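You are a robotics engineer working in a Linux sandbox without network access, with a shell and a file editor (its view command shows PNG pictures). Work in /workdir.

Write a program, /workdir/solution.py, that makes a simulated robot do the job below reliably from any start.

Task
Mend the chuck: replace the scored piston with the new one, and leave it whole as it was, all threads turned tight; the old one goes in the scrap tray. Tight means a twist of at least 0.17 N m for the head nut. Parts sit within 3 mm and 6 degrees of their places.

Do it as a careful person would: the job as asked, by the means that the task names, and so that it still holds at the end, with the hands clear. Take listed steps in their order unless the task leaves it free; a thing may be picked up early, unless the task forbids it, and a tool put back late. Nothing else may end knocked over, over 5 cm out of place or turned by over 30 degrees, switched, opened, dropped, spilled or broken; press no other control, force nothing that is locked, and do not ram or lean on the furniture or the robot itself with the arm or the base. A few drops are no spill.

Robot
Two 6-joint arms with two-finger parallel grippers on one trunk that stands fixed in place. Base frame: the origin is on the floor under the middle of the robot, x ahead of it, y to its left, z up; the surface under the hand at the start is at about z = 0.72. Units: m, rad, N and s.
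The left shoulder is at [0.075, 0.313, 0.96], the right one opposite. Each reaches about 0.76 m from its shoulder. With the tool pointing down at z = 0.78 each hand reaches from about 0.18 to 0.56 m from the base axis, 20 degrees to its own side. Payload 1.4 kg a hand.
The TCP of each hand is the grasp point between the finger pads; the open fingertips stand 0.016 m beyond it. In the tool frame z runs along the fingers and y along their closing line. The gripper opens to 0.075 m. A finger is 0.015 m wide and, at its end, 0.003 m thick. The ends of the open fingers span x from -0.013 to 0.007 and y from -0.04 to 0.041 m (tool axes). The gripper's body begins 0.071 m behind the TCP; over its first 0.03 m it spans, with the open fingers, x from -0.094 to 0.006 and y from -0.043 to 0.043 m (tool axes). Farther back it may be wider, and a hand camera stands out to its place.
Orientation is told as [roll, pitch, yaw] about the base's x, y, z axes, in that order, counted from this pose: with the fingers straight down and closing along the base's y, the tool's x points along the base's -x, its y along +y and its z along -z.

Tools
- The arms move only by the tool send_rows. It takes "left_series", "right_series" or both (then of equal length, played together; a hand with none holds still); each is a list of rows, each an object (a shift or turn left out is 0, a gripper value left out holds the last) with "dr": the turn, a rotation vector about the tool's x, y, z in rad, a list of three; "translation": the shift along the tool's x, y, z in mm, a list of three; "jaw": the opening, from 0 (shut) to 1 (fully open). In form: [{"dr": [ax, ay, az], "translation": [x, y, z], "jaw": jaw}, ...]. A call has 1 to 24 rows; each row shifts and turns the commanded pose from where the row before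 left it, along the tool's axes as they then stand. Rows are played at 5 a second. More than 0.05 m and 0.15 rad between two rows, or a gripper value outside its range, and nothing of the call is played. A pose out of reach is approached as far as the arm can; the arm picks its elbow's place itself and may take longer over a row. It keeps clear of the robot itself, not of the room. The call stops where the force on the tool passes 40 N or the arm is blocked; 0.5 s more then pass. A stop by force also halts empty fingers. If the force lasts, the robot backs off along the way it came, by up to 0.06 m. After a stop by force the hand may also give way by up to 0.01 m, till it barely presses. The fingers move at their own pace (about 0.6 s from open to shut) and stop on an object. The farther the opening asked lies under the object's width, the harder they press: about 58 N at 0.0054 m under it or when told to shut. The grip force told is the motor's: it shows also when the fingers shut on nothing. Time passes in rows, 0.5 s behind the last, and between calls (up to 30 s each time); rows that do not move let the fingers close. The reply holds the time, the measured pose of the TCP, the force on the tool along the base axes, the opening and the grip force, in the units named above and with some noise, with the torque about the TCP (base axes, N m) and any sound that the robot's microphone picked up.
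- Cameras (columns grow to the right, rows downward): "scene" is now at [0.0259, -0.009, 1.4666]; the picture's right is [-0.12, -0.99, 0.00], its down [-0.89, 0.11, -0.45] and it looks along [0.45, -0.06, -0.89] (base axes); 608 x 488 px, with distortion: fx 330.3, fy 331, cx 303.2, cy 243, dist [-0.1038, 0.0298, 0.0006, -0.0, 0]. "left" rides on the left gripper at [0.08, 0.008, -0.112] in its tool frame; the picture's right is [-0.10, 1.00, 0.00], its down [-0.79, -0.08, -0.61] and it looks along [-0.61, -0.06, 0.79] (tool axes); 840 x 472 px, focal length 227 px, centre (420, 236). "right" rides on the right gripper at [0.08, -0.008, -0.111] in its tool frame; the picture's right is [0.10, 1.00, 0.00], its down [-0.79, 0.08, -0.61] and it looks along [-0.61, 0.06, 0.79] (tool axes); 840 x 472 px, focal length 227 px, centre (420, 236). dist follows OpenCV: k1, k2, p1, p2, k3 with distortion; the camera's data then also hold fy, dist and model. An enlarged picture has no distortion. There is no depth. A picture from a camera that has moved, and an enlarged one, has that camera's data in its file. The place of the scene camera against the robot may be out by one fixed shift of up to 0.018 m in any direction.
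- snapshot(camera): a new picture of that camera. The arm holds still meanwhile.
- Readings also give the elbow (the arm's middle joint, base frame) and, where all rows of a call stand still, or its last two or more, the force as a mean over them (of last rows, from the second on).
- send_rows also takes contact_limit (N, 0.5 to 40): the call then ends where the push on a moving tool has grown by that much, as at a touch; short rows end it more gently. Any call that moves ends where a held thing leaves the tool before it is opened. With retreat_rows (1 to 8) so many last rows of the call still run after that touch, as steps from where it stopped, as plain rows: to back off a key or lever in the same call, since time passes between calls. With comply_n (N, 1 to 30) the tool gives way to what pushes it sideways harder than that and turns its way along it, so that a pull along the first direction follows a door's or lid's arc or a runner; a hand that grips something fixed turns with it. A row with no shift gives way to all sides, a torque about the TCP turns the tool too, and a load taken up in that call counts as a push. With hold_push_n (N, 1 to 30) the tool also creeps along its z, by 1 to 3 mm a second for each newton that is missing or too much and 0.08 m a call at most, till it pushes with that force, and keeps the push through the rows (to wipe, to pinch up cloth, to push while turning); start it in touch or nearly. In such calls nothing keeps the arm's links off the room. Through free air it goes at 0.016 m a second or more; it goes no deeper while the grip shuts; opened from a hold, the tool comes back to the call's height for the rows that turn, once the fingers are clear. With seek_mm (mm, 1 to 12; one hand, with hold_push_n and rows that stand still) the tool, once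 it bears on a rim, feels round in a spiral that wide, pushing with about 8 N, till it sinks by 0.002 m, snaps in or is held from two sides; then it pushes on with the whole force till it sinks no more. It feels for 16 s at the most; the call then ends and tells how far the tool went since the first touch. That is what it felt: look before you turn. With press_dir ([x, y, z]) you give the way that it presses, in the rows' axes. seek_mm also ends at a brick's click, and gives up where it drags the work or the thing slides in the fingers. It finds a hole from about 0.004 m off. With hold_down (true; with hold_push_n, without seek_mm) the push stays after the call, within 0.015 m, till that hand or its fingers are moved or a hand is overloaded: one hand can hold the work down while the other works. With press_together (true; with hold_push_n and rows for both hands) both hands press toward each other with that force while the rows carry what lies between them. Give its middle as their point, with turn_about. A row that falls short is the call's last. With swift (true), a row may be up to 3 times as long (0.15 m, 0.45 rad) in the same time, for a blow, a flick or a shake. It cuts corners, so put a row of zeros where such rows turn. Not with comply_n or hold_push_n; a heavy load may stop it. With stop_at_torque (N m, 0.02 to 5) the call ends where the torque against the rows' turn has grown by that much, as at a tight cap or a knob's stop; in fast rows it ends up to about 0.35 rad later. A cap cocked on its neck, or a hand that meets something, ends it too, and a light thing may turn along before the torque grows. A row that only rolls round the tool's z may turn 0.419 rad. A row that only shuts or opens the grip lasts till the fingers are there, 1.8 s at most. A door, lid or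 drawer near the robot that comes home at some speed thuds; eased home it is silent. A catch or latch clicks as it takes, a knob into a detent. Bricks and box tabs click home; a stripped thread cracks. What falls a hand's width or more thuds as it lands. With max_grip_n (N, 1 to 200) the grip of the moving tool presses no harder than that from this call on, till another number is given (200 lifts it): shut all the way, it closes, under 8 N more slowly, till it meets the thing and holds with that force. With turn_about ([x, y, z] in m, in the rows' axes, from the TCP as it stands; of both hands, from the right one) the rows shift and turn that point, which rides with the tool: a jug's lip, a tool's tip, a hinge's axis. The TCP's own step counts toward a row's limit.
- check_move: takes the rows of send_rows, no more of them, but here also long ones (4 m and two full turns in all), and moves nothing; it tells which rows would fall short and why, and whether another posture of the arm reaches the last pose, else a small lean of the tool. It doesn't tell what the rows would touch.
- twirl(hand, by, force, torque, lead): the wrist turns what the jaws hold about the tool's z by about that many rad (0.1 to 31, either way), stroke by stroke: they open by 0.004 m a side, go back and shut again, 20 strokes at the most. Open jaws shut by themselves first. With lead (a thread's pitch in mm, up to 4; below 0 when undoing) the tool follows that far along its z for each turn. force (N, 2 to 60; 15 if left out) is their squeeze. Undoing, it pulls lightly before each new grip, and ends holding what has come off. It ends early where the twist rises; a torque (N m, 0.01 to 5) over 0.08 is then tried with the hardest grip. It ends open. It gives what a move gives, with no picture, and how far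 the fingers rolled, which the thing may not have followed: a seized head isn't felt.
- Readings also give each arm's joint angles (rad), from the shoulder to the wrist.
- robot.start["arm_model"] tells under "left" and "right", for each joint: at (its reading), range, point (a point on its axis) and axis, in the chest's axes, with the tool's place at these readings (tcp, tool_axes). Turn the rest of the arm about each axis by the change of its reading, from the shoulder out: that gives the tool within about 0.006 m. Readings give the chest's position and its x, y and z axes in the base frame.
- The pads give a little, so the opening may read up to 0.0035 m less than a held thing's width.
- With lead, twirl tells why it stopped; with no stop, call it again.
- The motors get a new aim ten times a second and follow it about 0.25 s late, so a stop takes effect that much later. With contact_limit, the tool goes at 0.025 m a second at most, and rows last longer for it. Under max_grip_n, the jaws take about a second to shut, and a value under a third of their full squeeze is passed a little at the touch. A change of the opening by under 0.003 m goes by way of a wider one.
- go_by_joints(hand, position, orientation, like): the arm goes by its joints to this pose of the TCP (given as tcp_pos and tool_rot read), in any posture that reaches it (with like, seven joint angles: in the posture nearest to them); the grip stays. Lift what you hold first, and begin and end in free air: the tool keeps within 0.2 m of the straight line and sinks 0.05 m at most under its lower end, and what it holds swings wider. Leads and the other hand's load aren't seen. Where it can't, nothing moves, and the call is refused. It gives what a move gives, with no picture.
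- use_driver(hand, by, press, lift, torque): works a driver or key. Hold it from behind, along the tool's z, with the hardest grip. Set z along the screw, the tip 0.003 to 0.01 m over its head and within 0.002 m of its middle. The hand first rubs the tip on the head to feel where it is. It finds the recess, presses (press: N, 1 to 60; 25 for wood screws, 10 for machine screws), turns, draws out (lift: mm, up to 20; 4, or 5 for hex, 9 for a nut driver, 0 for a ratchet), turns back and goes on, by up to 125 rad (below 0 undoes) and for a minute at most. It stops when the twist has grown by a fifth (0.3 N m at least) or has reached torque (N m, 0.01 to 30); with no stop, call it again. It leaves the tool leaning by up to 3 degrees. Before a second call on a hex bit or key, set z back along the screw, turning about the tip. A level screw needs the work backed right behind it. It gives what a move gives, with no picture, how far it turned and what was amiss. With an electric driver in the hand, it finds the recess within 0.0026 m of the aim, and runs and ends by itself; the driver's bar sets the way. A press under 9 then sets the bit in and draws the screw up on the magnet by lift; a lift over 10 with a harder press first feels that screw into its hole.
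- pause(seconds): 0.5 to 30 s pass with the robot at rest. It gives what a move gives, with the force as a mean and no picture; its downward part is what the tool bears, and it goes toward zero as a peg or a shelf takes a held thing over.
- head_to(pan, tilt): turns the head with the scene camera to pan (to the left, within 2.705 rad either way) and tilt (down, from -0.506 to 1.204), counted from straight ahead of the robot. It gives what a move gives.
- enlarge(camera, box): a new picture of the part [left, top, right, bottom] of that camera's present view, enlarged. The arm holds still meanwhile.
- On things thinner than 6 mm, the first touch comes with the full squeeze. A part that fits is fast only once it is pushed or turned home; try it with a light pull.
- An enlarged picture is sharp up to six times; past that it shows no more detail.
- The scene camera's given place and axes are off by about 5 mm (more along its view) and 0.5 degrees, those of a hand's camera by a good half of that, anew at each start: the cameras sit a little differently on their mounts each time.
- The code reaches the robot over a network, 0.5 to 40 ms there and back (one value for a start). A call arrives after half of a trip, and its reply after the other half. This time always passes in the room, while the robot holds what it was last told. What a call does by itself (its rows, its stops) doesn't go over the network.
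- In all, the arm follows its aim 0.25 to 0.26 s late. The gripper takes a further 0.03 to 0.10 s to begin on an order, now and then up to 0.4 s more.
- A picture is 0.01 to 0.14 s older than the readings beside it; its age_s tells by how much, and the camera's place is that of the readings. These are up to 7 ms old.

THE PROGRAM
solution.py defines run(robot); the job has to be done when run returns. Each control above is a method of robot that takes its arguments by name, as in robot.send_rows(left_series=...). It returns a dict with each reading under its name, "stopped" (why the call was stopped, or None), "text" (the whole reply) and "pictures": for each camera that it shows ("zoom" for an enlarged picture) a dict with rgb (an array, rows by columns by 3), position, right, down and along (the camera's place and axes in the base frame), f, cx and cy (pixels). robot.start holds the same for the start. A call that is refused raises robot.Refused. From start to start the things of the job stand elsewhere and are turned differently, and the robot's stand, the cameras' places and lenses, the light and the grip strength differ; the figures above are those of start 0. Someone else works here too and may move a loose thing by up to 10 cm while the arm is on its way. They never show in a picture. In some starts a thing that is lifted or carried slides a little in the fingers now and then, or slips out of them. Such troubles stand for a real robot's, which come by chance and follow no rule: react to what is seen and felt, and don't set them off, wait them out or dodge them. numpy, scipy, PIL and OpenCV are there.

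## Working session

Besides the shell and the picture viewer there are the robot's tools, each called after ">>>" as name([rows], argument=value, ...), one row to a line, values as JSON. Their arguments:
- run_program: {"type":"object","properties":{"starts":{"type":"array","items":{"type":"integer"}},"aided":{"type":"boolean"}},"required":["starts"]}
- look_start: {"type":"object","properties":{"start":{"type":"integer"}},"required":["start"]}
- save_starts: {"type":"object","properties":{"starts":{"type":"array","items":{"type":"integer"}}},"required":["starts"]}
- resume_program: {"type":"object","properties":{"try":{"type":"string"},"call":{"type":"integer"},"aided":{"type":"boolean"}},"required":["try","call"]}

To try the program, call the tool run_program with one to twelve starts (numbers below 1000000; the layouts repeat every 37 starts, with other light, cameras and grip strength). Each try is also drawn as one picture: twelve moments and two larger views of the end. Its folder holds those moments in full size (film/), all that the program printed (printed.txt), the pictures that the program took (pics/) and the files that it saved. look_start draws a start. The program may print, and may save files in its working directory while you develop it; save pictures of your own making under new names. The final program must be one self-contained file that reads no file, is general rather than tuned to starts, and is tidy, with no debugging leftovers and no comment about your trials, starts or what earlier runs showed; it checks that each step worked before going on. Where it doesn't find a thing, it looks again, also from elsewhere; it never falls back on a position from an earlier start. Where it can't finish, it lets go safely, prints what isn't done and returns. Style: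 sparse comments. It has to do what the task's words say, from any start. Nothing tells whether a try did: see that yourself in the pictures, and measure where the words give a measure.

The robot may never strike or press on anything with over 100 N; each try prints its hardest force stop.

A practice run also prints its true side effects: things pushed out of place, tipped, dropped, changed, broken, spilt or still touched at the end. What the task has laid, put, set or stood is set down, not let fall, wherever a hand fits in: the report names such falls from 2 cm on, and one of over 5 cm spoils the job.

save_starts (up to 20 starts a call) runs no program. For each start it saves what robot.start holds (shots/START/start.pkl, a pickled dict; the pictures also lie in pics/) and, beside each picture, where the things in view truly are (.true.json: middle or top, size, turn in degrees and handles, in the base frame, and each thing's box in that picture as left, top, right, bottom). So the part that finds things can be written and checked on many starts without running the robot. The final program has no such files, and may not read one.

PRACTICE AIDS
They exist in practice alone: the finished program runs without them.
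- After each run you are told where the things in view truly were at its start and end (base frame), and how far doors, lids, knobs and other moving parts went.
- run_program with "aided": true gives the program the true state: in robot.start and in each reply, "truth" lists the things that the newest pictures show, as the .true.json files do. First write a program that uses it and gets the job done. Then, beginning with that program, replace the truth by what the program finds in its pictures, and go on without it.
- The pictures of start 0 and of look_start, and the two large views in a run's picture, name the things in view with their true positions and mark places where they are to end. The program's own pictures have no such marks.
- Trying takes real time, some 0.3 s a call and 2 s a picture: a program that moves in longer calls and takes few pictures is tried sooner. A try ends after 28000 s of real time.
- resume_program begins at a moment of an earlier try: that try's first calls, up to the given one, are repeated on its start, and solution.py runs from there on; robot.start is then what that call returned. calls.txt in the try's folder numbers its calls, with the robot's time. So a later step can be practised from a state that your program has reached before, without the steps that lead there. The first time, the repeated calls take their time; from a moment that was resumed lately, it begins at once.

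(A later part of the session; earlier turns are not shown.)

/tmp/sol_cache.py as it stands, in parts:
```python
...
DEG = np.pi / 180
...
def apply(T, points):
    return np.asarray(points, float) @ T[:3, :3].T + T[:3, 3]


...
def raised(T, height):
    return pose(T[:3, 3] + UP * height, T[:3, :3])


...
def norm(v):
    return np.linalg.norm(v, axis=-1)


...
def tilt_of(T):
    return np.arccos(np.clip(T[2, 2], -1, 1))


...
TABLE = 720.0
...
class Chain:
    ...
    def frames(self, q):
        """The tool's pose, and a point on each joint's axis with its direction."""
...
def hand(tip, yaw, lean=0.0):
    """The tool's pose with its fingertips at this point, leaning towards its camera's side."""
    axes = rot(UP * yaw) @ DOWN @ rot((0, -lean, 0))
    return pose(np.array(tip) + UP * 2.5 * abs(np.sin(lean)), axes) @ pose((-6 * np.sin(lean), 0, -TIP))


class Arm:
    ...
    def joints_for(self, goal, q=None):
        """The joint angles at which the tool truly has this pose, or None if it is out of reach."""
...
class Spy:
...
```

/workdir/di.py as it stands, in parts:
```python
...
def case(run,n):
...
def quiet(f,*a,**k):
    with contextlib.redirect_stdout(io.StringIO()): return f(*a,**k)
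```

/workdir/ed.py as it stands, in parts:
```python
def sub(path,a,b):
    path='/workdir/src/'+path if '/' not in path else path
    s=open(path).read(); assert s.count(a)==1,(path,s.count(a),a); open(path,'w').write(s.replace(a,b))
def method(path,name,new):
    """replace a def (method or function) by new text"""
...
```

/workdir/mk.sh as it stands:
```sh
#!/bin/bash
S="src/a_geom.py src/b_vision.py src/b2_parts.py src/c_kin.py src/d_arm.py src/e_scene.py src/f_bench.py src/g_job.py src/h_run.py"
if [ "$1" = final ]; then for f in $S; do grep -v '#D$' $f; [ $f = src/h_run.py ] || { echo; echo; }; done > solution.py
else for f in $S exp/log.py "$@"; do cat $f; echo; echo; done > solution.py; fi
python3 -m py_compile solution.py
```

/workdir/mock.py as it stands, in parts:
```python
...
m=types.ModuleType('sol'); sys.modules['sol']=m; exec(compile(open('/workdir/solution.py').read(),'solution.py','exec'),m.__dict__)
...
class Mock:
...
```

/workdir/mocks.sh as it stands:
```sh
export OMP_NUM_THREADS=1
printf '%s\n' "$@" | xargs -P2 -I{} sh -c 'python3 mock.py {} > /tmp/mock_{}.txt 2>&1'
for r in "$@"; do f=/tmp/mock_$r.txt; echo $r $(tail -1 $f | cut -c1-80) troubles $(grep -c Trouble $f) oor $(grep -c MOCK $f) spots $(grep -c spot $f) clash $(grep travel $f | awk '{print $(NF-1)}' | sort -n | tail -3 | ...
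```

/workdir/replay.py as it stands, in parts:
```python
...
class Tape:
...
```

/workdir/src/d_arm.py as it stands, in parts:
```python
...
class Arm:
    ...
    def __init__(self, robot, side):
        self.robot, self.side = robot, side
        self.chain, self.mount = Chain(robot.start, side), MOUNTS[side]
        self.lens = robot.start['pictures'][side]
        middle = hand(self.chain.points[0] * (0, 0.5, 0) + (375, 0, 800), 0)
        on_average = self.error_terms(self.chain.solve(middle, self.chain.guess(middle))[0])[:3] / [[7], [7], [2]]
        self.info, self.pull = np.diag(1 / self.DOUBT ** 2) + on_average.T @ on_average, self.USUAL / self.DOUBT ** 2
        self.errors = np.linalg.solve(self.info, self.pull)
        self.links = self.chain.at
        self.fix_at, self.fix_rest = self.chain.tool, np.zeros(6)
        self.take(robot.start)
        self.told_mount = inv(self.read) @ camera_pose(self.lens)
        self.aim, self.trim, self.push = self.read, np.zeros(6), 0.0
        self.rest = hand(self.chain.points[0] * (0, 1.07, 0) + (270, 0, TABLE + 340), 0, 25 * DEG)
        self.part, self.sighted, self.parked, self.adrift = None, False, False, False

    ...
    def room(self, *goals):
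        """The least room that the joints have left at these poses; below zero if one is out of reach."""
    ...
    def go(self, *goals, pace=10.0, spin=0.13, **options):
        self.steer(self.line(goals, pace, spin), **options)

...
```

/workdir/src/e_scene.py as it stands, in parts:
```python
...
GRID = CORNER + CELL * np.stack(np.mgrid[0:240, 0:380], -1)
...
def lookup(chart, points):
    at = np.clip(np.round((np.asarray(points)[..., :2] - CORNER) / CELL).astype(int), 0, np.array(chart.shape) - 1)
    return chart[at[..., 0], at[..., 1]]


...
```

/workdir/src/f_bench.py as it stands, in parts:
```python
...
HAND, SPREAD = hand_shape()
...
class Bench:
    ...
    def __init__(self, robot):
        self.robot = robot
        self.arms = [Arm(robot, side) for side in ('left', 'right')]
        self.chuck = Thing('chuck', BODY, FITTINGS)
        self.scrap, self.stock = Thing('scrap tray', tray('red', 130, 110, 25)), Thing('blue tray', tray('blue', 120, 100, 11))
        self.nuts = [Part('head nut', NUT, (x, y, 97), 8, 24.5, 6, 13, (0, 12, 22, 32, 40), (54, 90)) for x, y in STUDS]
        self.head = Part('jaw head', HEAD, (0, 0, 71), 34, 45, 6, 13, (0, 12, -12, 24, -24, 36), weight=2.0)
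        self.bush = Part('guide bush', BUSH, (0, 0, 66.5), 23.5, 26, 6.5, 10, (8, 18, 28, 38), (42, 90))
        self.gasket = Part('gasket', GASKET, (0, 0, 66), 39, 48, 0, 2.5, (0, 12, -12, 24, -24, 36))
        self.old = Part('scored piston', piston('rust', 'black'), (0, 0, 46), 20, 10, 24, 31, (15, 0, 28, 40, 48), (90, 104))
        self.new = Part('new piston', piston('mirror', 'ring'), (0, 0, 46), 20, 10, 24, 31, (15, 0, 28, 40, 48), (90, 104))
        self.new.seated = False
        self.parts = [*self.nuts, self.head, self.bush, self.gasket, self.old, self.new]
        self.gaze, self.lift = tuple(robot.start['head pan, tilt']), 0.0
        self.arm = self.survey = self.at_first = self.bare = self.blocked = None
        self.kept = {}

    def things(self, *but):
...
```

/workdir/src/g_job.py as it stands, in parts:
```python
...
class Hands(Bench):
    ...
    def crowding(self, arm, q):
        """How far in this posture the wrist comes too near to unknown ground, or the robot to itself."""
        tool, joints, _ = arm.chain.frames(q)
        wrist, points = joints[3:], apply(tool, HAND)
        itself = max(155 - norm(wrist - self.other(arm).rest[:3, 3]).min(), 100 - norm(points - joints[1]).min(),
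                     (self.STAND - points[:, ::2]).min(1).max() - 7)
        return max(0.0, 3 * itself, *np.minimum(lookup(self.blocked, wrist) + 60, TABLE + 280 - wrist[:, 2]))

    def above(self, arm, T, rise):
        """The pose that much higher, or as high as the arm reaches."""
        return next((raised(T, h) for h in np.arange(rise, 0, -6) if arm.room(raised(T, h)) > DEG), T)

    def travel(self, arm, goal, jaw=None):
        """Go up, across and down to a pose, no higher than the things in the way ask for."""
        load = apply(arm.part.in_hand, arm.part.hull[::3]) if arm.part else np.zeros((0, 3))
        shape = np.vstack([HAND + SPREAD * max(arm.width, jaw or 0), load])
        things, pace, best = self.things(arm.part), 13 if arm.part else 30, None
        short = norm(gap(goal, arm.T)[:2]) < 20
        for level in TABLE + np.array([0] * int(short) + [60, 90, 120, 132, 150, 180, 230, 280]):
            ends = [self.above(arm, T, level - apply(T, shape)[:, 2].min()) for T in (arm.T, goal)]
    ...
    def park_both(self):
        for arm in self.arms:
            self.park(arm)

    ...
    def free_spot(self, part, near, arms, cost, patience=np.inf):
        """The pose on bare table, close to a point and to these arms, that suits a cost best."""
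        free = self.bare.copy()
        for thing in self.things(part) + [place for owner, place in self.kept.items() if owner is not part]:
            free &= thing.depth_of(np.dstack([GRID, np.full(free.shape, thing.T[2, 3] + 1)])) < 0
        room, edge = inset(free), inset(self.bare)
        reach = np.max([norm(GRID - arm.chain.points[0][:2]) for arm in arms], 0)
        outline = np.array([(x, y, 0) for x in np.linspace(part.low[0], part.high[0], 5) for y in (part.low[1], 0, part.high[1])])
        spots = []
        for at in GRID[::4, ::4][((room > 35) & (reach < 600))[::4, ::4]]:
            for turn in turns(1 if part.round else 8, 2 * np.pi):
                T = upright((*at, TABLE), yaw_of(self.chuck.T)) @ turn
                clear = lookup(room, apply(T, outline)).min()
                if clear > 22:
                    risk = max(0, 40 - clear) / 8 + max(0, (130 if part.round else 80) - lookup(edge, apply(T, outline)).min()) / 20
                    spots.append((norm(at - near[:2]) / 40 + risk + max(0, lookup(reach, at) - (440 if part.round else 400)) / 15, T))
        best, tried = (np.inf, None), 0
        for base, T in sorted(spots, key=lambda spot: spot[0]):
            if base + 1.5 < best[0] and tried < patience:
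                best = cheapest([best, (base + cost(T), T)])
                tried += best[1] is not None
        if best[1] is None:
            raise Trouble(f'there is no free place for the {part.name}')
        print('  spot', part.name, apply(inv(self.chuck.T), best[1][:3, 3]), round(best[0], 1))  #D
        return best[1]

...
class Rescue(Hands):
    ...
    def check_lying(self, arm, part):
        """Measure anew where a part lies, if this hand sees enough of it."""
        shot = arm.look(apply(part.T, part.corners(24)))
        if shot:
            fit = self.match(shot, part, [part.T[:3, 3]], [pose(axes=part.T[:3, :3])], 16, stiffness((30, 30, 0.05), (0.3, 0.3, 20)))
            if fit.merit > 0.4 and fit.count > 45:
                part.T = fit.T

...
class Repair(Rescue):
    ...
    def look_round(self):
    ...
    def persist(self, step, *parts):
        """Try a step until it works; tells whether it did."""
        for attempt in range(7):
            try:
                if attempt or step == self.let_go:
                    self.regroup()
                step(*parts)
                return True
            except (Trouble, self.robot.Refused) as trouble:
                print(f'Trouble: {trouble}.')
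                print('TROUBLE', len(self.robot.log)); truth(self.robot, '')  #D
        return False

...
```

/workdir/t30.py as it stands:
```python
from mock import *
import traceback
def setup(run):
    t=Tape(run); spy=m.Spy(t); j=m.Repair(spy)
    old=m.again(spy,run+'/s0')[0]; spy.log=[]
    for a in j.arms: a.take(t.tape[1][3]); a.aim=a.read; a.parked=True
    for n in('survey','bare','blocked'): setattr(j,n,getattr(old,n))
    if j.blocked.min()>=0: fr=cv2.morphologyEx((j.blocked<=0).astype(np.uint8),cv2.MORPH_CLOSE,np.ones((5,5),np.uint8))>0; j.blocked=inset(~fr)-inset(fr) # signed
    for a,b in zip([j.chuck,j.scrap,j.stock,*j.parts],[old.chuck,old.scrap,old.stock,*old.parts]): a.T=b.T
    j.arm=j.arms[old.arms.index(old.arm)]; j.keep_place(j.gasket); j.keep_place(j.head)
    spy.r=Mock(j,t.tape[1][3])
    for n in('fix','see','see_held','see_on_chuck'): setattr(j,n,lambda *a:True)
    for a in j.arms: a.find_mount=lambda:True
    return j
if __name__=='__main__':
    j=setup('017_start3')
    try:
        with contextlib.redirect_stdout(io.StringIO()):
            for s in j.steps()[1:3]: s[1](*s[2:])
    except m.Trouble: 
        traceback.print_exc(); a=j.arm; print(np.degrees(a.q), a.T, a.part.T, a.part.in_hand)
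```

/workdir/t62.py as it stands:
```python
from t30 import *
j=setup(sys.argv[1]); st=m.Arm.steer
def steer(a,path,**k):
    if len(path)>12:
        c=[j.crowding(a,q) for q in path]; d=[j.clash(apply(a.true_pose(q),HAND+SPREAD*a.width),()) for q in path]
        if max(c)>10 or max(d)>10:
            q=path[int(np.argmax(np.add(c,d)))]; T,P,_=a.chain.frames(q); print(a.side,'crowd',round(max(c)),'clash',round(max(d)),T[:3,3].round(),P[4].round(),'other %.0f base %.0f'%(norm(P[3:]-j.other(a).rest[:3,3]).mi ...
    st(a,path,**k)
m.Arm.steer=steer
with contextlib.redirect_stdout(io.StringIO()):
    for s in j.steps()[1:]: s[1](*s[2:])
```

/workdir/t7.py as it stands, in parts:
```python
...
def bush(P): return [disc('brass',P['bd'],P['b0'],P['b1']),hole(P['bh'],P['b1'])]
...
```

View /tmp/m.png

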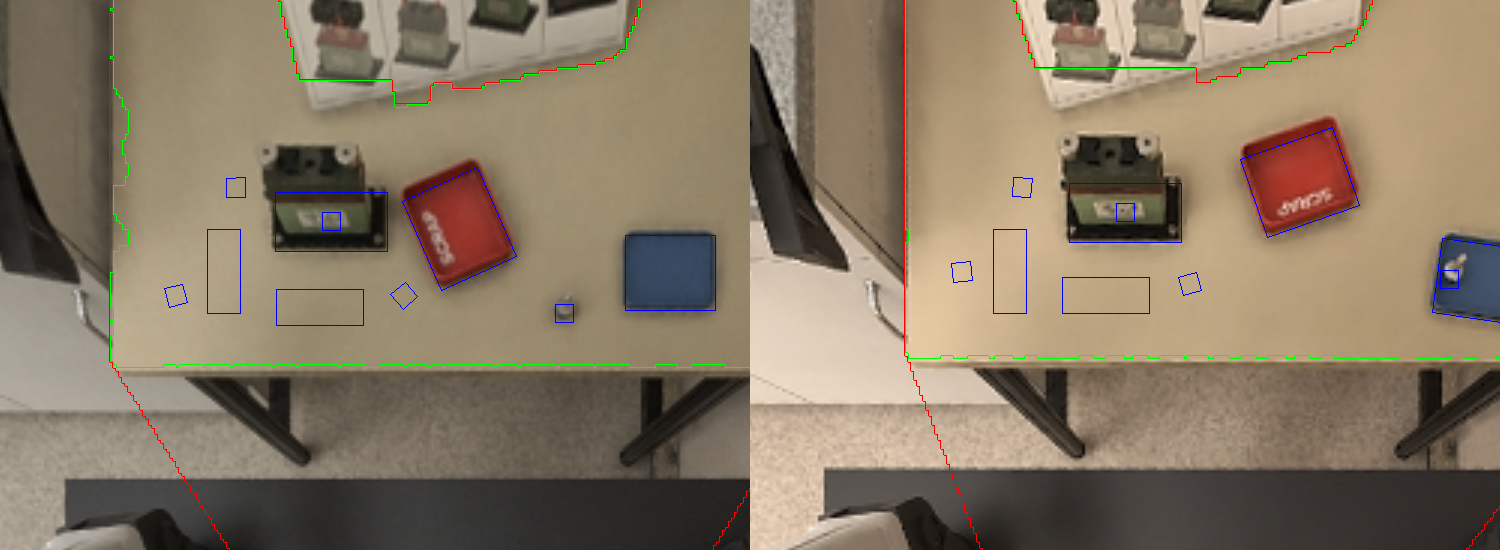

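```bash
cd /workdir && python3 - <<'E'
exec(open('ed.py').read())
sub('g_job.py',"""                    spots.append((norm(at - near[:2]) / 40 + risk + max(0, lookup(reach, at) - (440 if part.round else 400)) / 15, T))
""","""                    stretch = max(0, (lookup(reach, at) - 440) / 9 if part.round else (lookup(reach, at) - 400) / 15)
                    spots.append((norm(at - near[:2]) / 40 + risk + stretch, T))
""")
E
./mk.sh exp/e10.py; cat exp/e12.py; timeout 570 bash mocks.sh 020_start23 020_start8 020_start16 024_start0 017_start3 017_start4 017_start20 024_start22 020_start13 020_start29 024_start18 024_start36
```

```text
RNG=np.random.default_rng(START+7); SEEN=set(); RATE=0.35
def mishap(j,arm,path):
    p=arm.part
    if not p or p.astray or START in (88,96,101): return
    key=(j.parts.index(p), j.new.seated)
    if key in SEEN: return
    SEEN.add(key)
    if RNG.random()>RATE: return
    k=int(RNG.uniform(.25,.8)*len(path)); side=arm.side+'_series'; spy=j.robot; count=[0]; raw=Spy.__getattr__(spy,'send_rows')
    def send(**kw):
        for r in kw[side]:
            count[0]+=1
            if count[0]==k-2: r['jaw']=(p.span+5)/75
        return raw(**kw)
    spy.send_rows=send; arm.part=None
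    try: arm.steer(path[:k+1])
    finally: del spy.send_rows
    print('INJECT',len(spy.log),p.name,arm.T[:3,3],k,len(path)); arm.play([],rest=3); arm.part=p
    arm.jaws(0)
def exp(robot): whole(robot)
020_start23 DONE 020_start23 876.9000000000361 troubles 0 oor 0 spots 8 clash 3 4 5 bring 3/5 3/7 1/6 2/7 0/5 0/5
020_start8 DONE 020_start8 877.1000000000392 troubles 0 oor 0 spots 9 clash 2 3 4 bring 0/5 3/7 1/6 2/7 0/5 0/5
020_start16 DONE 020_start16 642.7000000000057 troubles 0 oor 0 spots 7 clash 1 1 2 bring 2/5 3/6 0/5 1/6 0/5 0/5
024_start0 DONE 024_start0 608.4000000000002 troubles 0 oor 0 spots 7 clash 1 4 52 bring 4/5 2/6 0/5 1/6 0/5 0/5
017_start3 DONE 017_start3 619.900000000002 troubles 0 oor 0 spots 7 clash 2 5 31 bring 4/5 3/6 0/5 3/6 1/5 1/5
017_start4 DONE 017_start4 603.0999999999995 troubles 0 oor 0 spots 7 clash 1 4 35 bring 3/5 2/6 1/5 3/6 0/5 0/5
017_start20 DONE 017_start20 609.0000000000002 troubles 0 oor 0 spots 7 clash 2 3 3 bring 3/5 2/6 1/5 1/6 1/5 0/5
024_start22 DONE 024_start22 613.500000000001 troubles 0 oor 0 spots 7 clash 0 0 2 bring 3/5 3/6 0/5 2/6 0/5 0/5
020_start13 DONE 020_start13 677.2000000000099 troubles 0 oor 0 spots 8 clash 0 0 10 bring 3/5 3/6 0/5 2/6 1/5 0/5
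020_start29 DONE 020_start29 610.5000000000006 troubles 0 oor 0 spots 7 clash 0 0 1 bring 2/5 3/6 0/5 1/6 1/5 0/5
024_start18 DONE 024_start18 677.60000000001 troubles 0 oor 0 spots 8 clash 0 0 1 bring 2/5 3/6 0/5 2/6 1/5 0/5
024_start36 DONE 024_start36 664.0000000000082 troubles 0 oor 0 spots 8 clash 1 2 2 bring 0/5 3/6 0/5 2/6 0/5 0/5
```

```bash
cd /workdir && export OMP_NUM_THREADS=1; python3 t62.py 024_start0 2>/tmp/a & python3 t62.py 017_start4 2>/tmp/b; wait; cat /tmp/a; echo; cat /tmp/b; grep -A7 "BRING new" /tmp/mock_024_start0.txt; cat > t64.py <<'E'
from t30 import *
np.set_printoptions(precision=0,suppress=True,linewidth=200)
with contextlib.redirect_stdout(io.StringIO()): j=setup('024_start0')
a=j.arms[1]
for x,h,lean,ys in((270,340,25,1.07),(270,420,35,1.07),(270,450,45,1.07),(250,450,40,1.07)):
    T=hand(a.chain.points[0]*(0,ys,0)+(x,0,TABLE+h),0,lean*DEG); q=a.joints_for(T); pts=apply(T,HAND+SPREAD*75)
    print(x,h,lean,np.degrees(q),*a.chain.frames(q)[1][2:],pts.min(0),pts.max(0))
E
python3 t64.py
```

```text
  spot gasket [ -15.4  -110.49    0.  ] 3.9
  spot jaw head [-143.76  -47.21    0.  ] 3.3
  spot gasket [-136.68  -31.74    0.  ] 4.1
  spot jaw head [  -9.26 -112.66    0.  ] 4.8
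left crowd 87 clash 0 [ 269. -244.  884.] [ 307. -203. 1060.] other 126 base 428

left crowd 73 clash 0 [ 322. -256.  885.] [ 329. -207. 1064.] other 131 base 431
BRING new piston 4.2397916210021425 5.0 left
  travel left [ 269. -242.  798.] level 780.0 clash 0 14
  travel left [423. 186. 840.] level 1000.0 clash 52 45
  lined up 173 [ 0.53 -0.16 22.39 -0.03 -0.11  0.  ]
174 entered -8.7 T [423.8 186.1 817.5] aim-read [ 0. -0. -0.  0. -0.  0.] F [ 0.7  0.6 -1.7] M [0.  0.  0.1] w 8.7 0
176 pressed -0.1 T [416.6 188.3 806.3] aim-read [ 0.  -0.  -6.6  0.  -0.   0. ] F [ 0.7  0.6 -1.7] M [0.  0.  0.1] w 8.7 0
STEP 7 fit the gasket 317.8999999999934 10.880991696
BRING gasket 2.481181805134932 6.27237089591385 left
270 340 25 [ -7. -23. 101.  77.  87.  -6.] [ -23. -290. 1203.] [ 203. -317. 1313.] [ 269. -325. 1262.] [ 249. -321. 1214.] [ 113. -382. 1060.] [ 330. -260. 1307.]
270 420 35 [ -8. -22.  83.  85.  85.  -7.] [ -20. -288. 1204.] [ 161. -314. 1378.] [ 235. -325. 1340.] [ 223. -321. 1288.] [ 101. -382. 1140.] [ 313. -260. 1381.]
270 450 45 [-10. -27.  81.  81.  83.  -7.] [ -38. -282. 1195.] [ 123. -311. 1387.] [ 202. -326. 1362.] [ 199. -321. 1309.] [  93. -382. 1171.] [ 294. -260. 1398.]AttributeError: 'NoneType' object has no attribute 'degrees'

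The above exception was the direct cause of the following exception:

Traceback (most recent call last):
  File "/workdir/t64.py", line 7, in <module>
    print(x,h,lean,np.degrees(q),*a.chain.frames(q)[1][2:],pts.min(0),pts.max(0))
                   ~~~~~~~~~~^^^
TypeError: loop of ufunc does not support argument 0 of type NoneType which has no callable degrees method
```

```bash
cd /workdir && python3 - <<'E'
exec(open('ed.py').read())
sub('d_arm.py',"(270, 0, TABLE + 340), 0, 25 * DEG)","(270, 0, TABLE + 400), 0, 38 * DEG)")
method('g_job.py','above','''
    def above(self, arm, T, rise):
        """The pose that much higher, or as high as the arm has room to go."""
        q = arm.joints_for(T)
        most = np.inf if q is None else self.crowding(arm, q) + 25
        for height in np.arange(rise, 0, -6):
            q = arm.joints_for(raised(T, height))
            if q is not None and arm.chain.room(q) > DEG and self.crowding(arm, q) < most:
                return raised(T, height)
        return T
''')
E
./mk.sh exp/e10.py; sed -i 's/in((270,340,25,1.07).*:$/in((270,400,38,1.07),):/' t64.py; python3 t64.py; export OMP_NUM_THREADS=1; python3 t62.py 024_start0 2>/tmp/a & python3 t62.py 017_start4 2>/tmp/b; wait; cat /tmp/a /tmp/b; timeout 500 bash mocks.sh 024_start0 017_start3 017_start11 020_start1 017_start19 020_start23; cat t32.py
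```

```text
270 400 38 [ -9. -28.  93.  78.  85.  -7.] [ -44. -284. 1193.] [ 149. -314. 1352.] [ 225. -326. 1318.] [ 216. -321. 1266.] [  98. -382. 1120.] [ 307. -260. 1358.]
  spot gasket [ -15.4  -110.49    0.  ] 3.9
  spot jaw head [-143.76  -47.21    0.  ] 3.3
  spot gasket [-136.68  -31.74    0.  ] 4.1
  spot jaw head [  -9.26 -112.66    0.  ] 4.8
left crowd 17 clash 0 [ 265. -247.  825.] [ 262. -240. 1011.] other 149 base 414
left crowd 23 clash 0 [ 320. -257.  861.] [ 300. -215. 1041.] other 147 base 433
024_start0 DONE 024_start0 607.6000000000003 troubles 0 oor 0 spots 7 clash 0 1 9 bring 2/5 2/6 0/5 1/6 0/5 0/5
017_start3 DONE 017_start3 622.9000000000027 troubles 0 oor 0 spots 7 clash 0 5 6 bring 3/5 3/6 0/5 3/6 1/5 1/5
017_start11 DONE 017_start11 752.4000000000188 troubles 0 oor 0 spots 7 clash 2 3 185 bring 1/5 3/6 1/5 2/6 0/5 0/5
020_start1 DONE 020_start1 718.400000000014 troubles 0 oor 0 spots 7 clash 0 0 1 bring 0/5 2/6 0/5 4/6 0/5 3/5
017_start19 DONE 017_start19 749.4000000000184 troubles 0 oor 0 spots 7 clash 1 4 4 bring 0/5 2/6 0/5 1/6 0/5 1/5
020_start23 DONE 020_start23 877.7000000000362 troubles 0 oor 0 spots 8 clash 3 4 5 bring 3/5 3/7 1/6 2/7 0/5 0/5
from t30 import *
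run=sys.argv[1]; rng=np.random.default_rng(int(sys.argv[2]) if len(sys.argv)>2 else 0)
with contextlib.redirect_stdout(io.StringIO()):
    j=setup(run); j.wake(j.arm)
def settle(p,T):
    best=None
    for r in p.rests():
        # nearest rest up to yaw
        u=T[2,:3]; v=r[2,:3]
        d=abs(np.arccos(np.clip(u[2],-1,1))-np.arccos(np.clip(v[2],-1,1))) if p.round else np.arccos(np.clip(u@v,-1,1))
        if p.round and abs(tilt_of(r)/DEG-52)<1: d+=.3
        if best is None or d<best[0]-1e-6: best=d,v
    v=best[1]
    if p.round:
        u=T[2,:3]; h=u[:2]/max(norm(u[:2]),1e-9); v=np.r_[h*np.sqrt(max(0,1-v[2]**2)),v[2]]
    w=T[:3,:3]@v; ax=np.cross(w,UP); R=(rot(ax/norm(ax)*np.arccos(np.clip(w[2],-1,1))) if norm(ax)>1e-6 else np.eye(3))@T[:3,:3]
    mid=apply(T,p.middle); return pose((*(mid-R@p.middle)[:2],TABLE-(p.hull@R[2]).min()),R)
real={}
f0=m.Thing.forget
def forget(s): real[s]=settle(s,s.T); f0(s)
m.Thing.forget=forget
def search(p): p.T=real[p]
j.search=search; j.check_lying=lambda *a:None
old_sd=j.set_down
for p,lays in ((j.nuts[0],[(0,180),(0,90),(0,52)]),(j.bush,[(0,180),(0,90),(0,52)]),(j.new,[(0,90),(0,100)]),(j.head,[(0,0),(90,0),(-90,0),(180,0)]),(j.gasket,[(0,0),(180,0)])):
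  for lay in lays:
    if p is j.head: 
        for n in j.nuts: n.seated=False; n.T=None
    while True:
        at=j.chuck.T[:3,3]+np.r_[rng.uniform(-130,130,2),0]; T=upright(at,rng.uniform(0,6.3))@p.lying(*lay)
        if lookup(inset(j.bare),at)>30 and all(o.depth_of(apply(T,p.hull)).max()<-1 and p.T is not None or False for o in j.things(p)) and not j.chuck.covers(at,15): break
    keepT=p.T; p.seated=False; p.T=T; p.forget(); real[p]=T
    out=io.StringIO(); c=time.process_time(); t=j.robot.r.t
    with contextlib.redirect_stdout(out):
        try: ok=j.locate(p) is None
        except m.Trouble as e: ok=e
        except Exception: ok=traceback.format_exc()
    print('==',p.name,lay,apply(inv(j.chuck.T),at),ok,'cpu %.0f t %.0f'%(time.process_time()-c,j.robot.r.t-t))
    print(''.join('     '+l+'\n' for l in out.getvalue().split('\n') if l.startswith(('GRAB','LAY','FOUND','Trouble','MOCK'))),end='')
    for a in j.arms: a.part=None; a.jaws(75)
    p.T=keepT; p.astray=False
```

```bash
cd /workdir && export OMP_NUM_THREADS=1; cat > t65.py <<'E'
from di import *
from t30 import setup
m.keep=lambda *a:None
old,part,places,shots,truth=case('024_start22',689)
j=quiet(setup,'024_start22'); quiet(j.wake,j.arm)
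for a,b in zip(j.parts,old.parts): a.T,a.seated,a.last=b.T,b.seated,b.last
j.at_first=old.at_first; j.survey=old.survey; j.survey_at=lambda g:j.survey; j.see_on_chuck=lambda *a:False
S=iter(shots*20); j.arm.look=lambda pts:(np.array(pts).shape,next(S))[1]
quiet(j.search,j.bush); print(apply(j.bush.T,j.bush.middle),tilt_of(j.bush.T)/DEG); j.check_lying(j.arm,j.bush)
j.robot.r.go_by_joints=lambda **k:(print(k),dict(text='',stopped=None))[1]; j.arm.adrift=True; j.park_both(); print(j.arm.adrift)
E
python3 t65.py > /tmp/a 2>&1 & timeout 560 python3 t32.py 024_start34 1 2>&1 | grep -v "GRAB\|LAY\|FOUND"; wait; cat /tmp/a
```

```text
== head nut (0, 180) [-117.12    3.03    0.  ] True cpu 15 t 96
== head nut (0, 90) [ 48.88 116.67   0.  ] the head nut lies where no hand gets hold of it cpu 3 t 0
== head nut (0, 52) [23.58 85.21  0.  ] True cpu 5 t 30
== guide bush (0, 180) [ -65.87 -122.86    0.  ] True cpu 7 t 55
== guide bush (0, 90) [ 95.15 -12.06   0.  ] True cpu 3 t 26
== guide bush (0, 52) [ 61.83 -77.08   0.  ] True cpu 1 t 20
== new piston (0, 90) [-58.49 120.01   0.  ] True cpu 10 t 49
== new piston (0, 100) [ 88.25 -57.98   0.  ] True cpu 23 t 75
== jaw head (0, 0) [  -7.39 -119.71    0.  ] True cpu 0 t 0
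== jaw head (90, 0) [ -36.7 -113.8    0. ] True cpu 56 t 35
== jaw head (-90, 0) [-83.07 -91.57   0.  ] True cpu 55 t 31
== jaw head (180, 0) [108.83 -80.22   0.  ] True cpu 7 t 64
== gasket (0, 0) [-97.93  93.9    0.  ] True cpu 0 t 0
== gasket (180, 0) [-87.27  57.14   0.  ] True cpu 6 t 33
[368.  359.9 727.3] 179.99755924868995
  match 13 guide bush 1 1 0.67 144 [367.8 359.9 727.3] tilt 180 False cpu 13
{'hand': 'left', 'position': [0.34057516920612724, 0.3489673251467982, 0.8818261909878484], 'orientation': [0.002968494435836938, -0.4258775309011005, 0.16839871264775122], 'like': [-0.17137391568542498, -0.09187035557735111, 0.0, 2.327171928486645, 0.48033519627899146, 1.5726456730334333, -0.0026862284226206457]}
False
```

```bash
cd /workdir && sed -i 's/for attempt in range(7):/for attempt in range(6):/' src/g_job.py && ./mk.sh exp/e12.py && echo ok
```

```text
ok
```

>>> run_program(starts=[88,96,101,0,1,3,8,11,16,22,23,34], aided=true)

```text
start 88: the program ran to its end; ended at 0 s after 0 calls; force stops 0; side effects: none; picture: runs/026_start88/film.png
truly, at the start (base frame, m): new piston middle [0.511, -0.27, 0.742], turned -138.0 degrees; head gasket middle [0.485, 0.178, 0.788], turned -90.0 degrees; jaw head middle [0.485, 0.178, 0.808], turned -90.0 degrees; head nut middle [0.485, 0.223, 0.826], turned -90.0 degrees; head nut middle [0.485, 0.133, 0.826], turned -90.0 degrees; scrap tray top [0.45, -0.104, 0.724], turned 126.0 degrees; scrap tray middle [0.45, -0.104, 0.732], turned 126.0 degrees; spray bottle trigger middle [0.566, 0.612, 1.125], turned to -0.0 degrees (shut 0.0, open 20.0); spray bottle middle [0.6, 0.6, 1.035], turned -20.0 degrees; blue piston tray middle [0.415, -0.272, 0.725], turned -90.0 degrees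; sponge middle [0.52, 0.77, 0.916]
truly, at the end (base frame, m): new piston middle [0.511, -0.27, 0.742], turned -138.0 degrees; head gasket middle [0.485, 0.178, 0.788], turned -90.0 degrees; jaw head middle [0.485, 0.178, 0.808], turned -90.0 degrees; head nut middle [0.485, 0.223, 0.826], turned -90.0 degrees; head nut middle [0.485, 0.133, 0.826], turned -90.0 degrees; scrap tray top [0.45, -0.104, 0.724], turned 126.0 degrees; scrap tray middle [0.45, -0.104, 0.732], turned 126.0 degrees; spray bottle trigger middle [0.566, 0.612, 1.125], turned to -0.0 degrees (shut 0.0, open 20.0); spray bottle middle [0.6, 0.6, 1.035], turned -20.0 degrees; blue piston tray middle [0.415, -0.272, 0.725], turned -90.0 degrees; sponge middle [0.52, 0.77, 0.916]
truly, parts that move: spray bottle trigger turns from 0 (shut) to 20 (open) degrees: -0 at the start, -0 to -0 on the way, -0 at the end
CRASH AttributeError("'NoneType' object has no attribute 'shape'")

start 96: the program ran to its end; ended at 0 s after 0 calls; force stops 0; side effects: none; picture: runs/026_start96/film.png
truly, at the start (base frame, m): new piston middle [0.348, -0.226, 0.746], turned 155.0 degrees; head gasket middle [0.435, 0.228, 0.788], turned -90.0 degrees; jaw head middle [0.435, 0.228, 0.808], turned -90.0 degrees; head nut middle [0.435, 0.273, 0.826], turned -90.0 degrees; head nut middle [0.435, 0.183, 0.826], turned -90.0 degrees; scrap tray top [0.337, -0.046, 0.724], turned -89.0 degrees; scrap tray middle [0.337, -0.046, 0.732], turned -89.0 degrees; blue piston tray middle [0.38, -0.255, 0.725], turned -72.0 degrees; leaflet middle [0.68, 0.108, 0.853], turned -86.0 degrees; spray bottle middle [0.55, 0.65, 1.035], turned -20.0 degrees
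truly, at the end (base frame, m): new piston middle [0.348, -0.226, 0.746], turned 155.0 degrees; head gasket middle [0.435, 0.228, 0.788], turned -90.0 degrees; jaw head middle [0.435, 0.228, 0.808], turned -90.0 degrees; head nut middle [0.435, 0.273, 0.826], turned -90.0 degrees; head nut middle [0.435, 0.183, 0.826], turned -90.0 degrees; scrap tray top [0.337, -0.046, 0.724], turned -89.0 degrees; scrap tray middle [0.337, -0.046, 0.732], turned -89.0 degrees; blue piston tray middle [0.38, -0.255, 0.725], turned -72.0 degrees; leaflet middle [0.68, 0.108, 0.853], turned -86.0 degrees; spray bottle middle [0.55, 0.65, 1.035], turned -20.0 degrees
CRASH AttributeError("'NoneType' object has no attribute 'shape'")

start 101: the program ran to its end; ended at 0 s after 0 calls; force stops 0; side effects: none; picture: runs/026_start101/film.png
truly, at the start (base frame, m): new piston middle [0.358, 0.005, 0.742], turned -120.0 degrees; head gasket middle [0.485, 0.228, 0.788], turned -90.0 degrees; jaw head middle [0.485, 0.228, 0.808], turned -90.0 degrees; head nut middle [0.485, 0.273, 0.826], turned -90.0 degrees; head nut middle [0.485, 0.183, 0.826], turned -90.0 degrees; scrap tray top [0.513, -0.023, 0.724], turned 33.0 degrees; blue piston tray middle [0.415, -0.222, 0.725], turned -90.0 degrees; scrap tray middle [0.513, -0.023, 0.732], turned 33.0 degrees; spray bottle middle [0.6, 0.65, 1.035], turned -20.0 degrees
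truly, at the end (base frame, m): new piston middle [0.358, 0.005, 0.742], turned -120.0 degrees; head gasket middle [0.485, 0.228, 0.788], turned -90.0 degrees; jaw head middle [0.485, 0.228, 0.808], turned -90.0 degrees; head nut middle [0.485, 0.273, 0.826], turned -90.0 degrees; head nut middle [0.485, 0.183, 0.826], turned -90.0 degrees; scrap tray top [0.513, -0.023, 0.724], turned 33.0 degrees; blue piston tray middle [0.415, -0.222, 0.725], turned -90.0 degrees; scrap tray middle [0.513, -0.023, 0.732], turned 33.0 degrees; spray bottle middle [0.6, 0.65, 1.035], turned -20.0 degrees
CRASH AttributeError("'NoneType' object has no attribute 'shape'")

start 0: the program ran to its end; ended at 0 s after 0 calls; force stops 0; side effects: none; picture: runs/026_start0/film.png
truly, at the start (base frame, m): new piston middle [0.276, -0.257, 0.742], turned -57.0 degrees; head gasket middle [0.435, 0.178, 0.788], turned -90.0 degrees; jaw head middle [0.435, 0.178, 0.808], turned -90.0 degrees; head nut middle [0.435, 0.223, 0.826], turned -90.0 degrees; head nut middle [0.435, 0.133, 0.826], turned -90.0 degrees; scrap tray top [0.453, -0.068, 0.724], turned 18.0 degrees; scrap tray middle [0.453, -0.068, 0.732], turned 18.0 degrees; blue piston tray middle [0.365, -0.272, 0.725], turned -90.0 degrees; spray bottle middle [0.55, 0.6, 1.035], turned -20.0 degrees; sponge middle [0.47, 0.77, 0.916]; leaflet middle [0.661, -0.014, 0.853], turned -91.0 degrees
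truly, at the end (base frame, m): new piston middle [0.276, -0.257, 0.742], turned -57.0 degrees; head gasket middle [0.435, 0.178, 0.788], turned -90.0 degrees; jaw head middle [0.435, 0.178, 0.808], turned -90.0 degrees; head nut middle [0.435, 0.223, 0.826], turned -90.0 degrees; head nut middle [0.435, 0.133, 0.826], turned -90.0 degrees; scrap tray top [0.453, -0.068, 0.724], turned 18.0 degrees; scrap tray middle [0.453, -0.068, 0.732], turned 18.0 degrees; blue piston tray middle [0.365, -0.272, 0.725], turned -90.0 degrees; spray bottle middle [0.55, 0.6, 1.035], turned -20.0 degrees; sponge middle [0.47, 0.77, 0.916]; leaflet middle [0.661, -0.014, 0.853], turned -91.0 degrees
CRASH AttributeError("'NoneType' object has no attribute 'shape'")

start 1: the program ran to its end; ended at 0 s after 0 calls; force stops 0; side effects: none; picture: runs/026_start1/film.png
truly, at the start (base frame, m): new piston middle [0.372, -0.225, 0.742], turned -68.0 degrees; head gasket middle [0.504, -0.111, 0.788], turned -135.0 degrees; jaw head middle [0.504, -0.111, 0.808], turned -135.0 degrees; head nut middle [0.536, -0.079, 0.826], turned -135.0 degrees; head nut middle [0.472, -0.143, 0.826], turned -135.0 degrees; scrap tray top [0.273, -0.297, 0.724], turned -146.0 degrees; scrap tray middle [0.273, -0.297, 0.732], turned -146.0 degrees; blue piston tray middle [0.136, -0.38, 0.725], turned -135.0 degrees; leaflet middle [0.634, -0.396, 0.853], turned -153.0 degrees
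truly, at the end (base frame, m): new piston middle [0.372, -0.225, 0.742], turned -68.0 degrees; head gasket middle [0.504, -0.111, 0.788], turned -135.0 degrees; jaw head middle [0.504, -0.111, 0.808], turned -135.0 degrees; head nut middle [0.536, -0.079, 0.826], turned -135.0 degrees; head nut middle [0.472, -0.143, 0.826], turned -135.0 degrees; scrap tray top [0.273, -0.297, 0.724], turned -146.0 degrees; scrap tray middle [0.273, -0.297, 0.732], turned -146.0 degrees; blue piston tray middle [0.136, -0.38, 0.725], turned -135.0 degrees; leaflet middle [0.634, -0.396, 0.853], turned -153.0 degrees
CRASH AttributeError("'NoneType' object has no attribute 'shape'")

start 3: the program ran to its end; ended at 0 s after 0 calls; force stops 0; side effects: none; picture: runs/026_start3/film.png
truly, at the start (base frame, m): new piston middle [0.362, -0.28, 0.746], turned -108.0 degrees; head gasket middle [0.485, 0.228, 0.788], turned -90.0 degrees; jaw head middle [0.485, 0.228, 0.808], turned -90.0 degrees; head nut middle [0.485, 0.273, 0.826], turned -90.0 degrees; head nut middle [0.485, 0.183, 0.826], turned -90.0 degrees; scrap tray top [0.43, -0.047, 0.724], turned 145.0 degrees; scrap tray middle [0.43, -0.047, 0.732], turned 145.0 degrees; blue piston tray middle [0.394, -0.267, 0.725], turned -118.0 degrees
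truly, at the end (base frame, m): new piston middle [0.362, -0.28, 0.746], turned -108.0 degrees; head gasket middle [0.485, 0.228, 0.788], turned -90.0 degrees; jaw head middle [0.485, 0.228, 0.808], turned -90.0 degrees; head nut middle [0.485, 0.273, 0.826], turned -90.0 degrees; head nut middle [0.485, 0.183, 0.826], turned -90.0 degrees; scrap tray top [0.43, -0.047, 0.724], turned 145.0 degrees; scrap tray middle [0.43, -0.047, 0.732], turned 145.0 degrees; blue piston tray middle [0.394, -0.267, 0.725], turned -118.0 degrees
CRASH AttributeError("'NoneType' object has no attribute 'shape'")

start 8: the program ran to its end; ended at 0 s after 0 calls; force stops 0; side effects: none; picture: runs/026_start8/film.png
truly, at the start (base frame, m): new piston middle [0.446, -0.304, 0.746], turned 21.0 degrees; head gasket middle [0.535, 0.128, 0.788], turned -90.0 degrees; jaw head middle [0.535, 0.128, 0.808], turned -90.0 degrees; head nut middle [0.535, 0.173, 0.826], turned -90.0 degrees; head nut middle [0.535, 0.083, 0.826], turned -90.0 degrees; scrap tray top [0.571, -0.103, 0.724], turned 109.0 degrees; blue piston tray middle [0.443, -0.346, 0.725], turned -99.0 degrees; scrap tray middle [0.571, -0.103, 0.732], turned 109.0 degrees; spray bottle trigger middle [0.616, 0.562, 1.125], turned to -0.0 degrees (shut 0.0, open 20.0); spray bottle middle [0.65, 0.55, 1.035], turned -20.0 degrees; sponge middle [0.57, 0.72, 0.916]
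truly, at the end (base frame, m): new piston middle [0.446, -0.304, 0.746], turned 21.0 degrees; head gasket middle [0.535, 0.128, 0.788], turned -90.0 degrees; jaw head middle [0.535, 0.128, 0.808], turned -90.0 degrees; head nut middle [0.535, 0.173, 0.826], turned -90.0 degrees; head nut middle [0.535, 0.083, 0.826], turned -90.0 degrees; scrap tray top [0.571, -0.103, 0.724], turned 109.0 degrees; blue piston tray middle [0.443, -0.346, 0.725], turned -99.0 degrees; scrap tray middle [0.571, -0.103, 0.732], turned 109.0 degrees; spray bottle trigger middle [0.616, 0.562, 1.125], turned to -0.0 degrees (shut 0.0, open 20.0); spray bottle middle [0.65, 0.55, 1.035], turned -20.0 degrees; sponge middle [0.57, 0.72, 0.916]
truly, parts that move: spray bottle trigger turns from 0 (shut) to 20 (open) degrees: -0 at the start, -0 to -0 on the way, -0 at the end
CRASH AttributeError("'NoneType' object has no attribute 'shape'")

start 11: the program ran to its end; ended at 0 s after 0 calls; force stops 0; side effects: none; picture: runs/026_start11/film.png
truly, at the start (base frame, m): new piston middle [0.275, -0.14, 0.742], turned -166.0 degrees; head gasket middle [0.504, -0.111, 0.788], turned -135.0 degrees; jaw head middle [0.504, -0.111, 0.808], turned -135.0 degrees; head nut middle [0.536, -0.079, 0.826], turned -135.0 degrees; head nut middle [0.472, -0.143, 0.826], turned -135.0 degrees; scrap tray top [0.328, -0.31, 0.724], turned -134.0 degrees; scrap tray middle [0.328, -0.31, 0.732], turned -134.0 degrees; blue piston tray middle [0.136, -0.38, 0.725], turned -135.0 degrees; leaflet middle [0.628, -0.413, 0.853], turned -140.0 degrees
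truly, at the end (base frame, m): new piston middle [0.275, -0.14, 0.742], turned -166.0 degrees; head gasket middle [0.504, -0.111, 0.788], turned -135.0 degrees; jaw head middle [0.504, -0.111, 0.808], turned -135.0 degrees; head nut middle [0.536, -0.079, 0.826], turned -135.0 degrees; head nut middle [0.472, -0.143, 0.826], turned -135.0 degrees; scrap tray top [0.328, -0.31, 0.724], turned -134.0 degrees; scrap tray middle [0.328, -0.31, 0.732], turned -134.0 degrees; blue piston tray middle [0.136, -0.38, 0.725], turned -135.0 degrees; leaflet middle [0.628, -0.413, 0.853], turned -140.0 degrees
CRASH AttributeError("'NoneType' object has no attribute 'shape'")

start 16: the program ran to its end; ended at 0 s after 0 calls; force stops 0; side effects: none; picture: runs/026_start16/film.png
truly, at the start (base frame, m): new piston middle [0.414, -0.133, 0.742], turned 109.0 degrees; head gasket middle [0.535, 0.178, 0.788], turned -90.0 degrees; jaw head middle [0.535, 0.178, 0.808], turned -90.0 degrees; head nut middle [0.535, 0.223, 0.826], turned -90.0 degrees; head nut middle [0.535, 0.133, 0.826], turned -90.0 degrees; scrap tray top [0.521, 0.008, 0.724], turned 23.0 degrees; scrap tray middle [0.521, 0.008, 0.732], turned 23.0 degrees; blue piston tray middle [0.465, -0.272, 0.725], turned -90.0 degrees; spray bottle trigger middle [0.616, 0.612, 1.125], turned to -0.0 degrees (shut 0.0, open 20.0); spray bottle middle [0.65, 0.6, 1.035], turned -20.0 degrees; sponge middle [0.57, 0.77, 0.916]
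truly, at the end (base frame, m): new piston middle [0.414, -0.133, 0.742], turned 109.0 degrees; head gasket middle [0.535, 0.178, 0.788], turned -90.0 degrees; jaw head middle [0.535, 0.178, 0.808], turned -90.0 degrees; head nut middle [0.535, 0.223, 0.826], turned -90.0 degrees; head nut middle [0.535, 0.133, 0.826], turned -90.0 degrees; scrap tray top [0.521, 0.008, 0.724], turned 23.0 degrees; scrap tray middle [0.521, 0.008, 0.732], turned 23.0 degrees; blue piston tray middle [0.465, -0.272, 0.725], turned -90.0 degrees; spray bottle trigger middle [0.616, 0.612, 1.125], turned to -0.0 degrees (shut 0.0, open 20.0); spray bottle middle [0.65, 0.6, 1.035], turned -20.0 degrees; sponge middle [0.57, 0.77, 0.916]
truly, parts that move: spray bottle trigger turns from 0 (shut) to 20 (open) degrees: -0 at the start, -0 to -0 on the way, -0 at the end
CRASH AttributeError("'NoneType' object has no attribute 'shape'")

start 22: the program ran to its end; ended at 0 s after 0 calls; force stops 0; side effects: none; picture: runs/026_start22/film.png
truly, at the start (base frame, m): new piston middle [0.348, -0.226, 0.746], turned 155.0 degrees; head gasket middle [0.435, 0.228, 0.788], turned -90.0 degrees; jaw head middle [0.435, 0.228, 0.808], turned -90.0 degrees; head nut middle [0.435, 0.273, 0.826], turned -90.0 degrees; head nut middle [0.435, 0.183, 0.826], turned -90.0 degrees; scrap tray top [0.337, -0.046, 0.724], turned -89.0 degrees; scrap tray middle [0.337, -0.046, 0.732], turned -89.0 degrees; spray bottle trigger middle [0.516, 0.662, 1.125], turned to -0.0 degrees (shut 0.0, open 20.0); blue piston tray middle [0.38, -0.255, 0.725], turned -72.0 degrees; spray bottle middle [0.55, 0.65, 1.035], turned -20.0 degrees; sponge middle [0.47, 0.82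, 0.916]
truly, at the end (base frame, m): new piston middle [0.348, -0.226, 0.746], turned 155.0 degrees; head gasket middle [0.435, 0.228, 0.788], turned -90.0 degrees; jaw head middle [0.435, 0.228, 0.808], turned -90.0 degrees; head nut middle [0.435, 0.273, 0.826], turned -90.0 degrees; head nut middle [0.435, 0.183, 0.826], turned -90.0 degrees; scrap tray top [0.337, -0.046, 0.724], turned -89.0 degrees; scrap tray middle [0.337, -0.046, 0.732], turned -89.0 degrees; spray bottle trigger middle [0.516, 0.662, 1.125], turned to -0.0 degrees (shut 0.0, open 20.0); blue piston tray middle [0.38, -0.255, 0.725], turned -72.0 degrees; spray bottle middle [0.55, 0.65, 1.035], turned -20.0 degrees; sponge middle [0.47, 0.82, 0.916]
truly, parts that move: spray bottle trigger turns from 0 (shut) to 20 (open) degrees: -0 at the start, -0 to -0 on the way, -0 at the end
CRASH AttributeError("'NoneType' object has no attribute 'shape'")

start 23: the program ran to its end; ended at 0 s after 0 calls; force stops 0; side effects: none; picture: runs/026_start23/film.png
truly, at the start (base frame, m): new piston middle [0.507, -0.12, 0.742], turned 132.0 degrees; head gasket middle [0.535, 0.078, 0.788], turned -90.0 degrees; jaw head middle [0.535, 0.078, 0.808], turned -90.0 degrees; head nut middle [0.535, 0.123, 0.826], turned -90.0 degrees; head nut middle [0.535, 0.033, 0.826], turned -90.0 degrees; scrap tray top [0.619, -0.103, 0.724], turned 169.0 degrees; blue piston tray middle [0.465, -0.372, 0.725], turned -90.0 degrees; scrap tray middle [0.619, -0.103, 0.732], turned 169.0 degrees
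truly, at the end (base frame, m): new piston middle [0.507, -0.12, 0.742], turned 132.0 degrees; head gasket middle [0.535, 0.078, 0.788], turned -90.0 degrees; jaw head middle [0.535, 0.078, 0.808], turned -90.0 degrees; head nut middle [0.535, 0.123, 0.826], turned -90.0 degrees; head nut middle [0.535, 0.033, 0.826], turned -90.0 degrees; scrap tray top [0.619, -0.103, 0.724], turned 169.0 degrees; blue piston tray middle [0.465, -0.372, 0.725], turned -90.0 degrees; scrap tray middle [0.619, -0.103, 0.732], turned 169.0 degrees
CRASH AttributeError("'NoneType' object has no attribute 'shape'")

start 34: the program ran to its end; ended at 0 s after 0 calls; force stops 0; side effects: none; picture: runs/026_start34/film.png
truly, at the start (base frame, m): new piston middle [0.583, -0.039, 0.742], turned 66.0 degrees; head gasket middle [0.485, 0.228, 0.788], turned -90.0 degrees; jaw head middle [0.485, 0.228, 0.808], turned -90.0 degrees; head nut middle [0.485, 0.273, 0.826], turned -90.0 degrees; head nut middle [0.485, 0.183, 0.826], turned -90.0 degrees; scrap tray top [0.565, -0.222, 0.724], turned -90.0 degrees; blue piston tray middle [0.415, -0.222, 0.725], turned -90.0 degrees; scrap tray middle [0.565, -0.222, 0.732], turned -90.0 degrees
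truly, at the end (base frame, m): new piston middle [0.583, -0.039, 0.742], turned 66.0 degrees; head gasket middle [0.485, 0.228, 0.788], turned -90.0 degrees; jaw head middle [0.485, 0.228, 0.808], turned -90.0 degrees; head nut middle [0.485, 0.273, 0.826], turned -90.0 degrees; head nut middle [0.485, 0.183, 0.826], turned -90.0 degrees; scrap tray top [0.565, -0.222, 0.724], turned -90.0 degrees; blue piston tray middle [0.415, -0.222, 0.725], turned -90.0 degrees; scrap tray middle [0.565, -0.222, 0.732], turned -90.0 degrees
CRASH AttributeError("'NoneType' object has no attribute 'shape'")
```

```bash
cd /workdir && tail -8 runs/026_start0/out.txt | cut -c1-150; python3 - <<'E'
exec(open('ed.py').read())
sub('f_bench.py',"""        self.arm = self.survey = self.at_first = self.bare = self.blocked = None
        self.kept = {}
""","""        self.arm = self.survey = self.at_first = self.bare = None
        self.blocked, self.kept = np.full(GRID.shape[:2], -np.inf), {}
""")
E
./mk.sh exp/e10.py; cat > first.py <<'E'
"""First step: kinematic mock for the moves, the tape's pictures for the scene camera."""
from mock import *
t=Tape(sys.argv[1]); spy=m.Spy(t); j=m.Repair(spy); mk=spy.r=Mock(j,{k:v for k,v in t.start.items() if k!='pictures'})
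pics=iter(sorted(t.pics))
def enlarge(**k): t.n=next(pics)-1; return t.enlarge()
mk.enlarge=enlarge; j.look_round(); print('OK',[a.T[:3,3] for a in j.arms])
E
python3 first.py 024_start0 | tail -3; python3 first.py 024_start1 | tail -3; ./mk.sh exp/e12.py; rm -r runs/026_*
```

```text
  File "solution.py", line 1373, in crowding
    return max(0.0, 3 * itself, *np.minimum(lookup(self.blocked, wrist) + 60, TABLE + 280 - wrist[:, 2]))
                                            ~~~~~~^^^^^^^^^^^^^^^^^^^^^
  File "solution.py", line 827, in lookup
    at = np.clip(np.round((np.asarray(points)[..., :2] - CORNER) / CELL).astype(int), 0, np.array(chart.shape) - 1)
                                                                                                  ^^^^^^^^^^^
AttributeError: 'NoneType' object has no attribute 'shape'

  spot gasket [ -15.4  -110.49    0.  ] 3.9
  spot jaw head [-143.76  -47.21    0.  ] 3.3
OK [array([ 263.06,  321.21, 1136.41]), array([ 263.06, -320.78, 1136.41])]
  spot gasket [  56.15 -110.5     0.  ] 3.3
  spot jaw head [168.22  71.19   0.  ] 7.9
OK [array([ 263.06,  321.  , 1136.41]), array([ 263.06, -321.  , 1136.41])]
```

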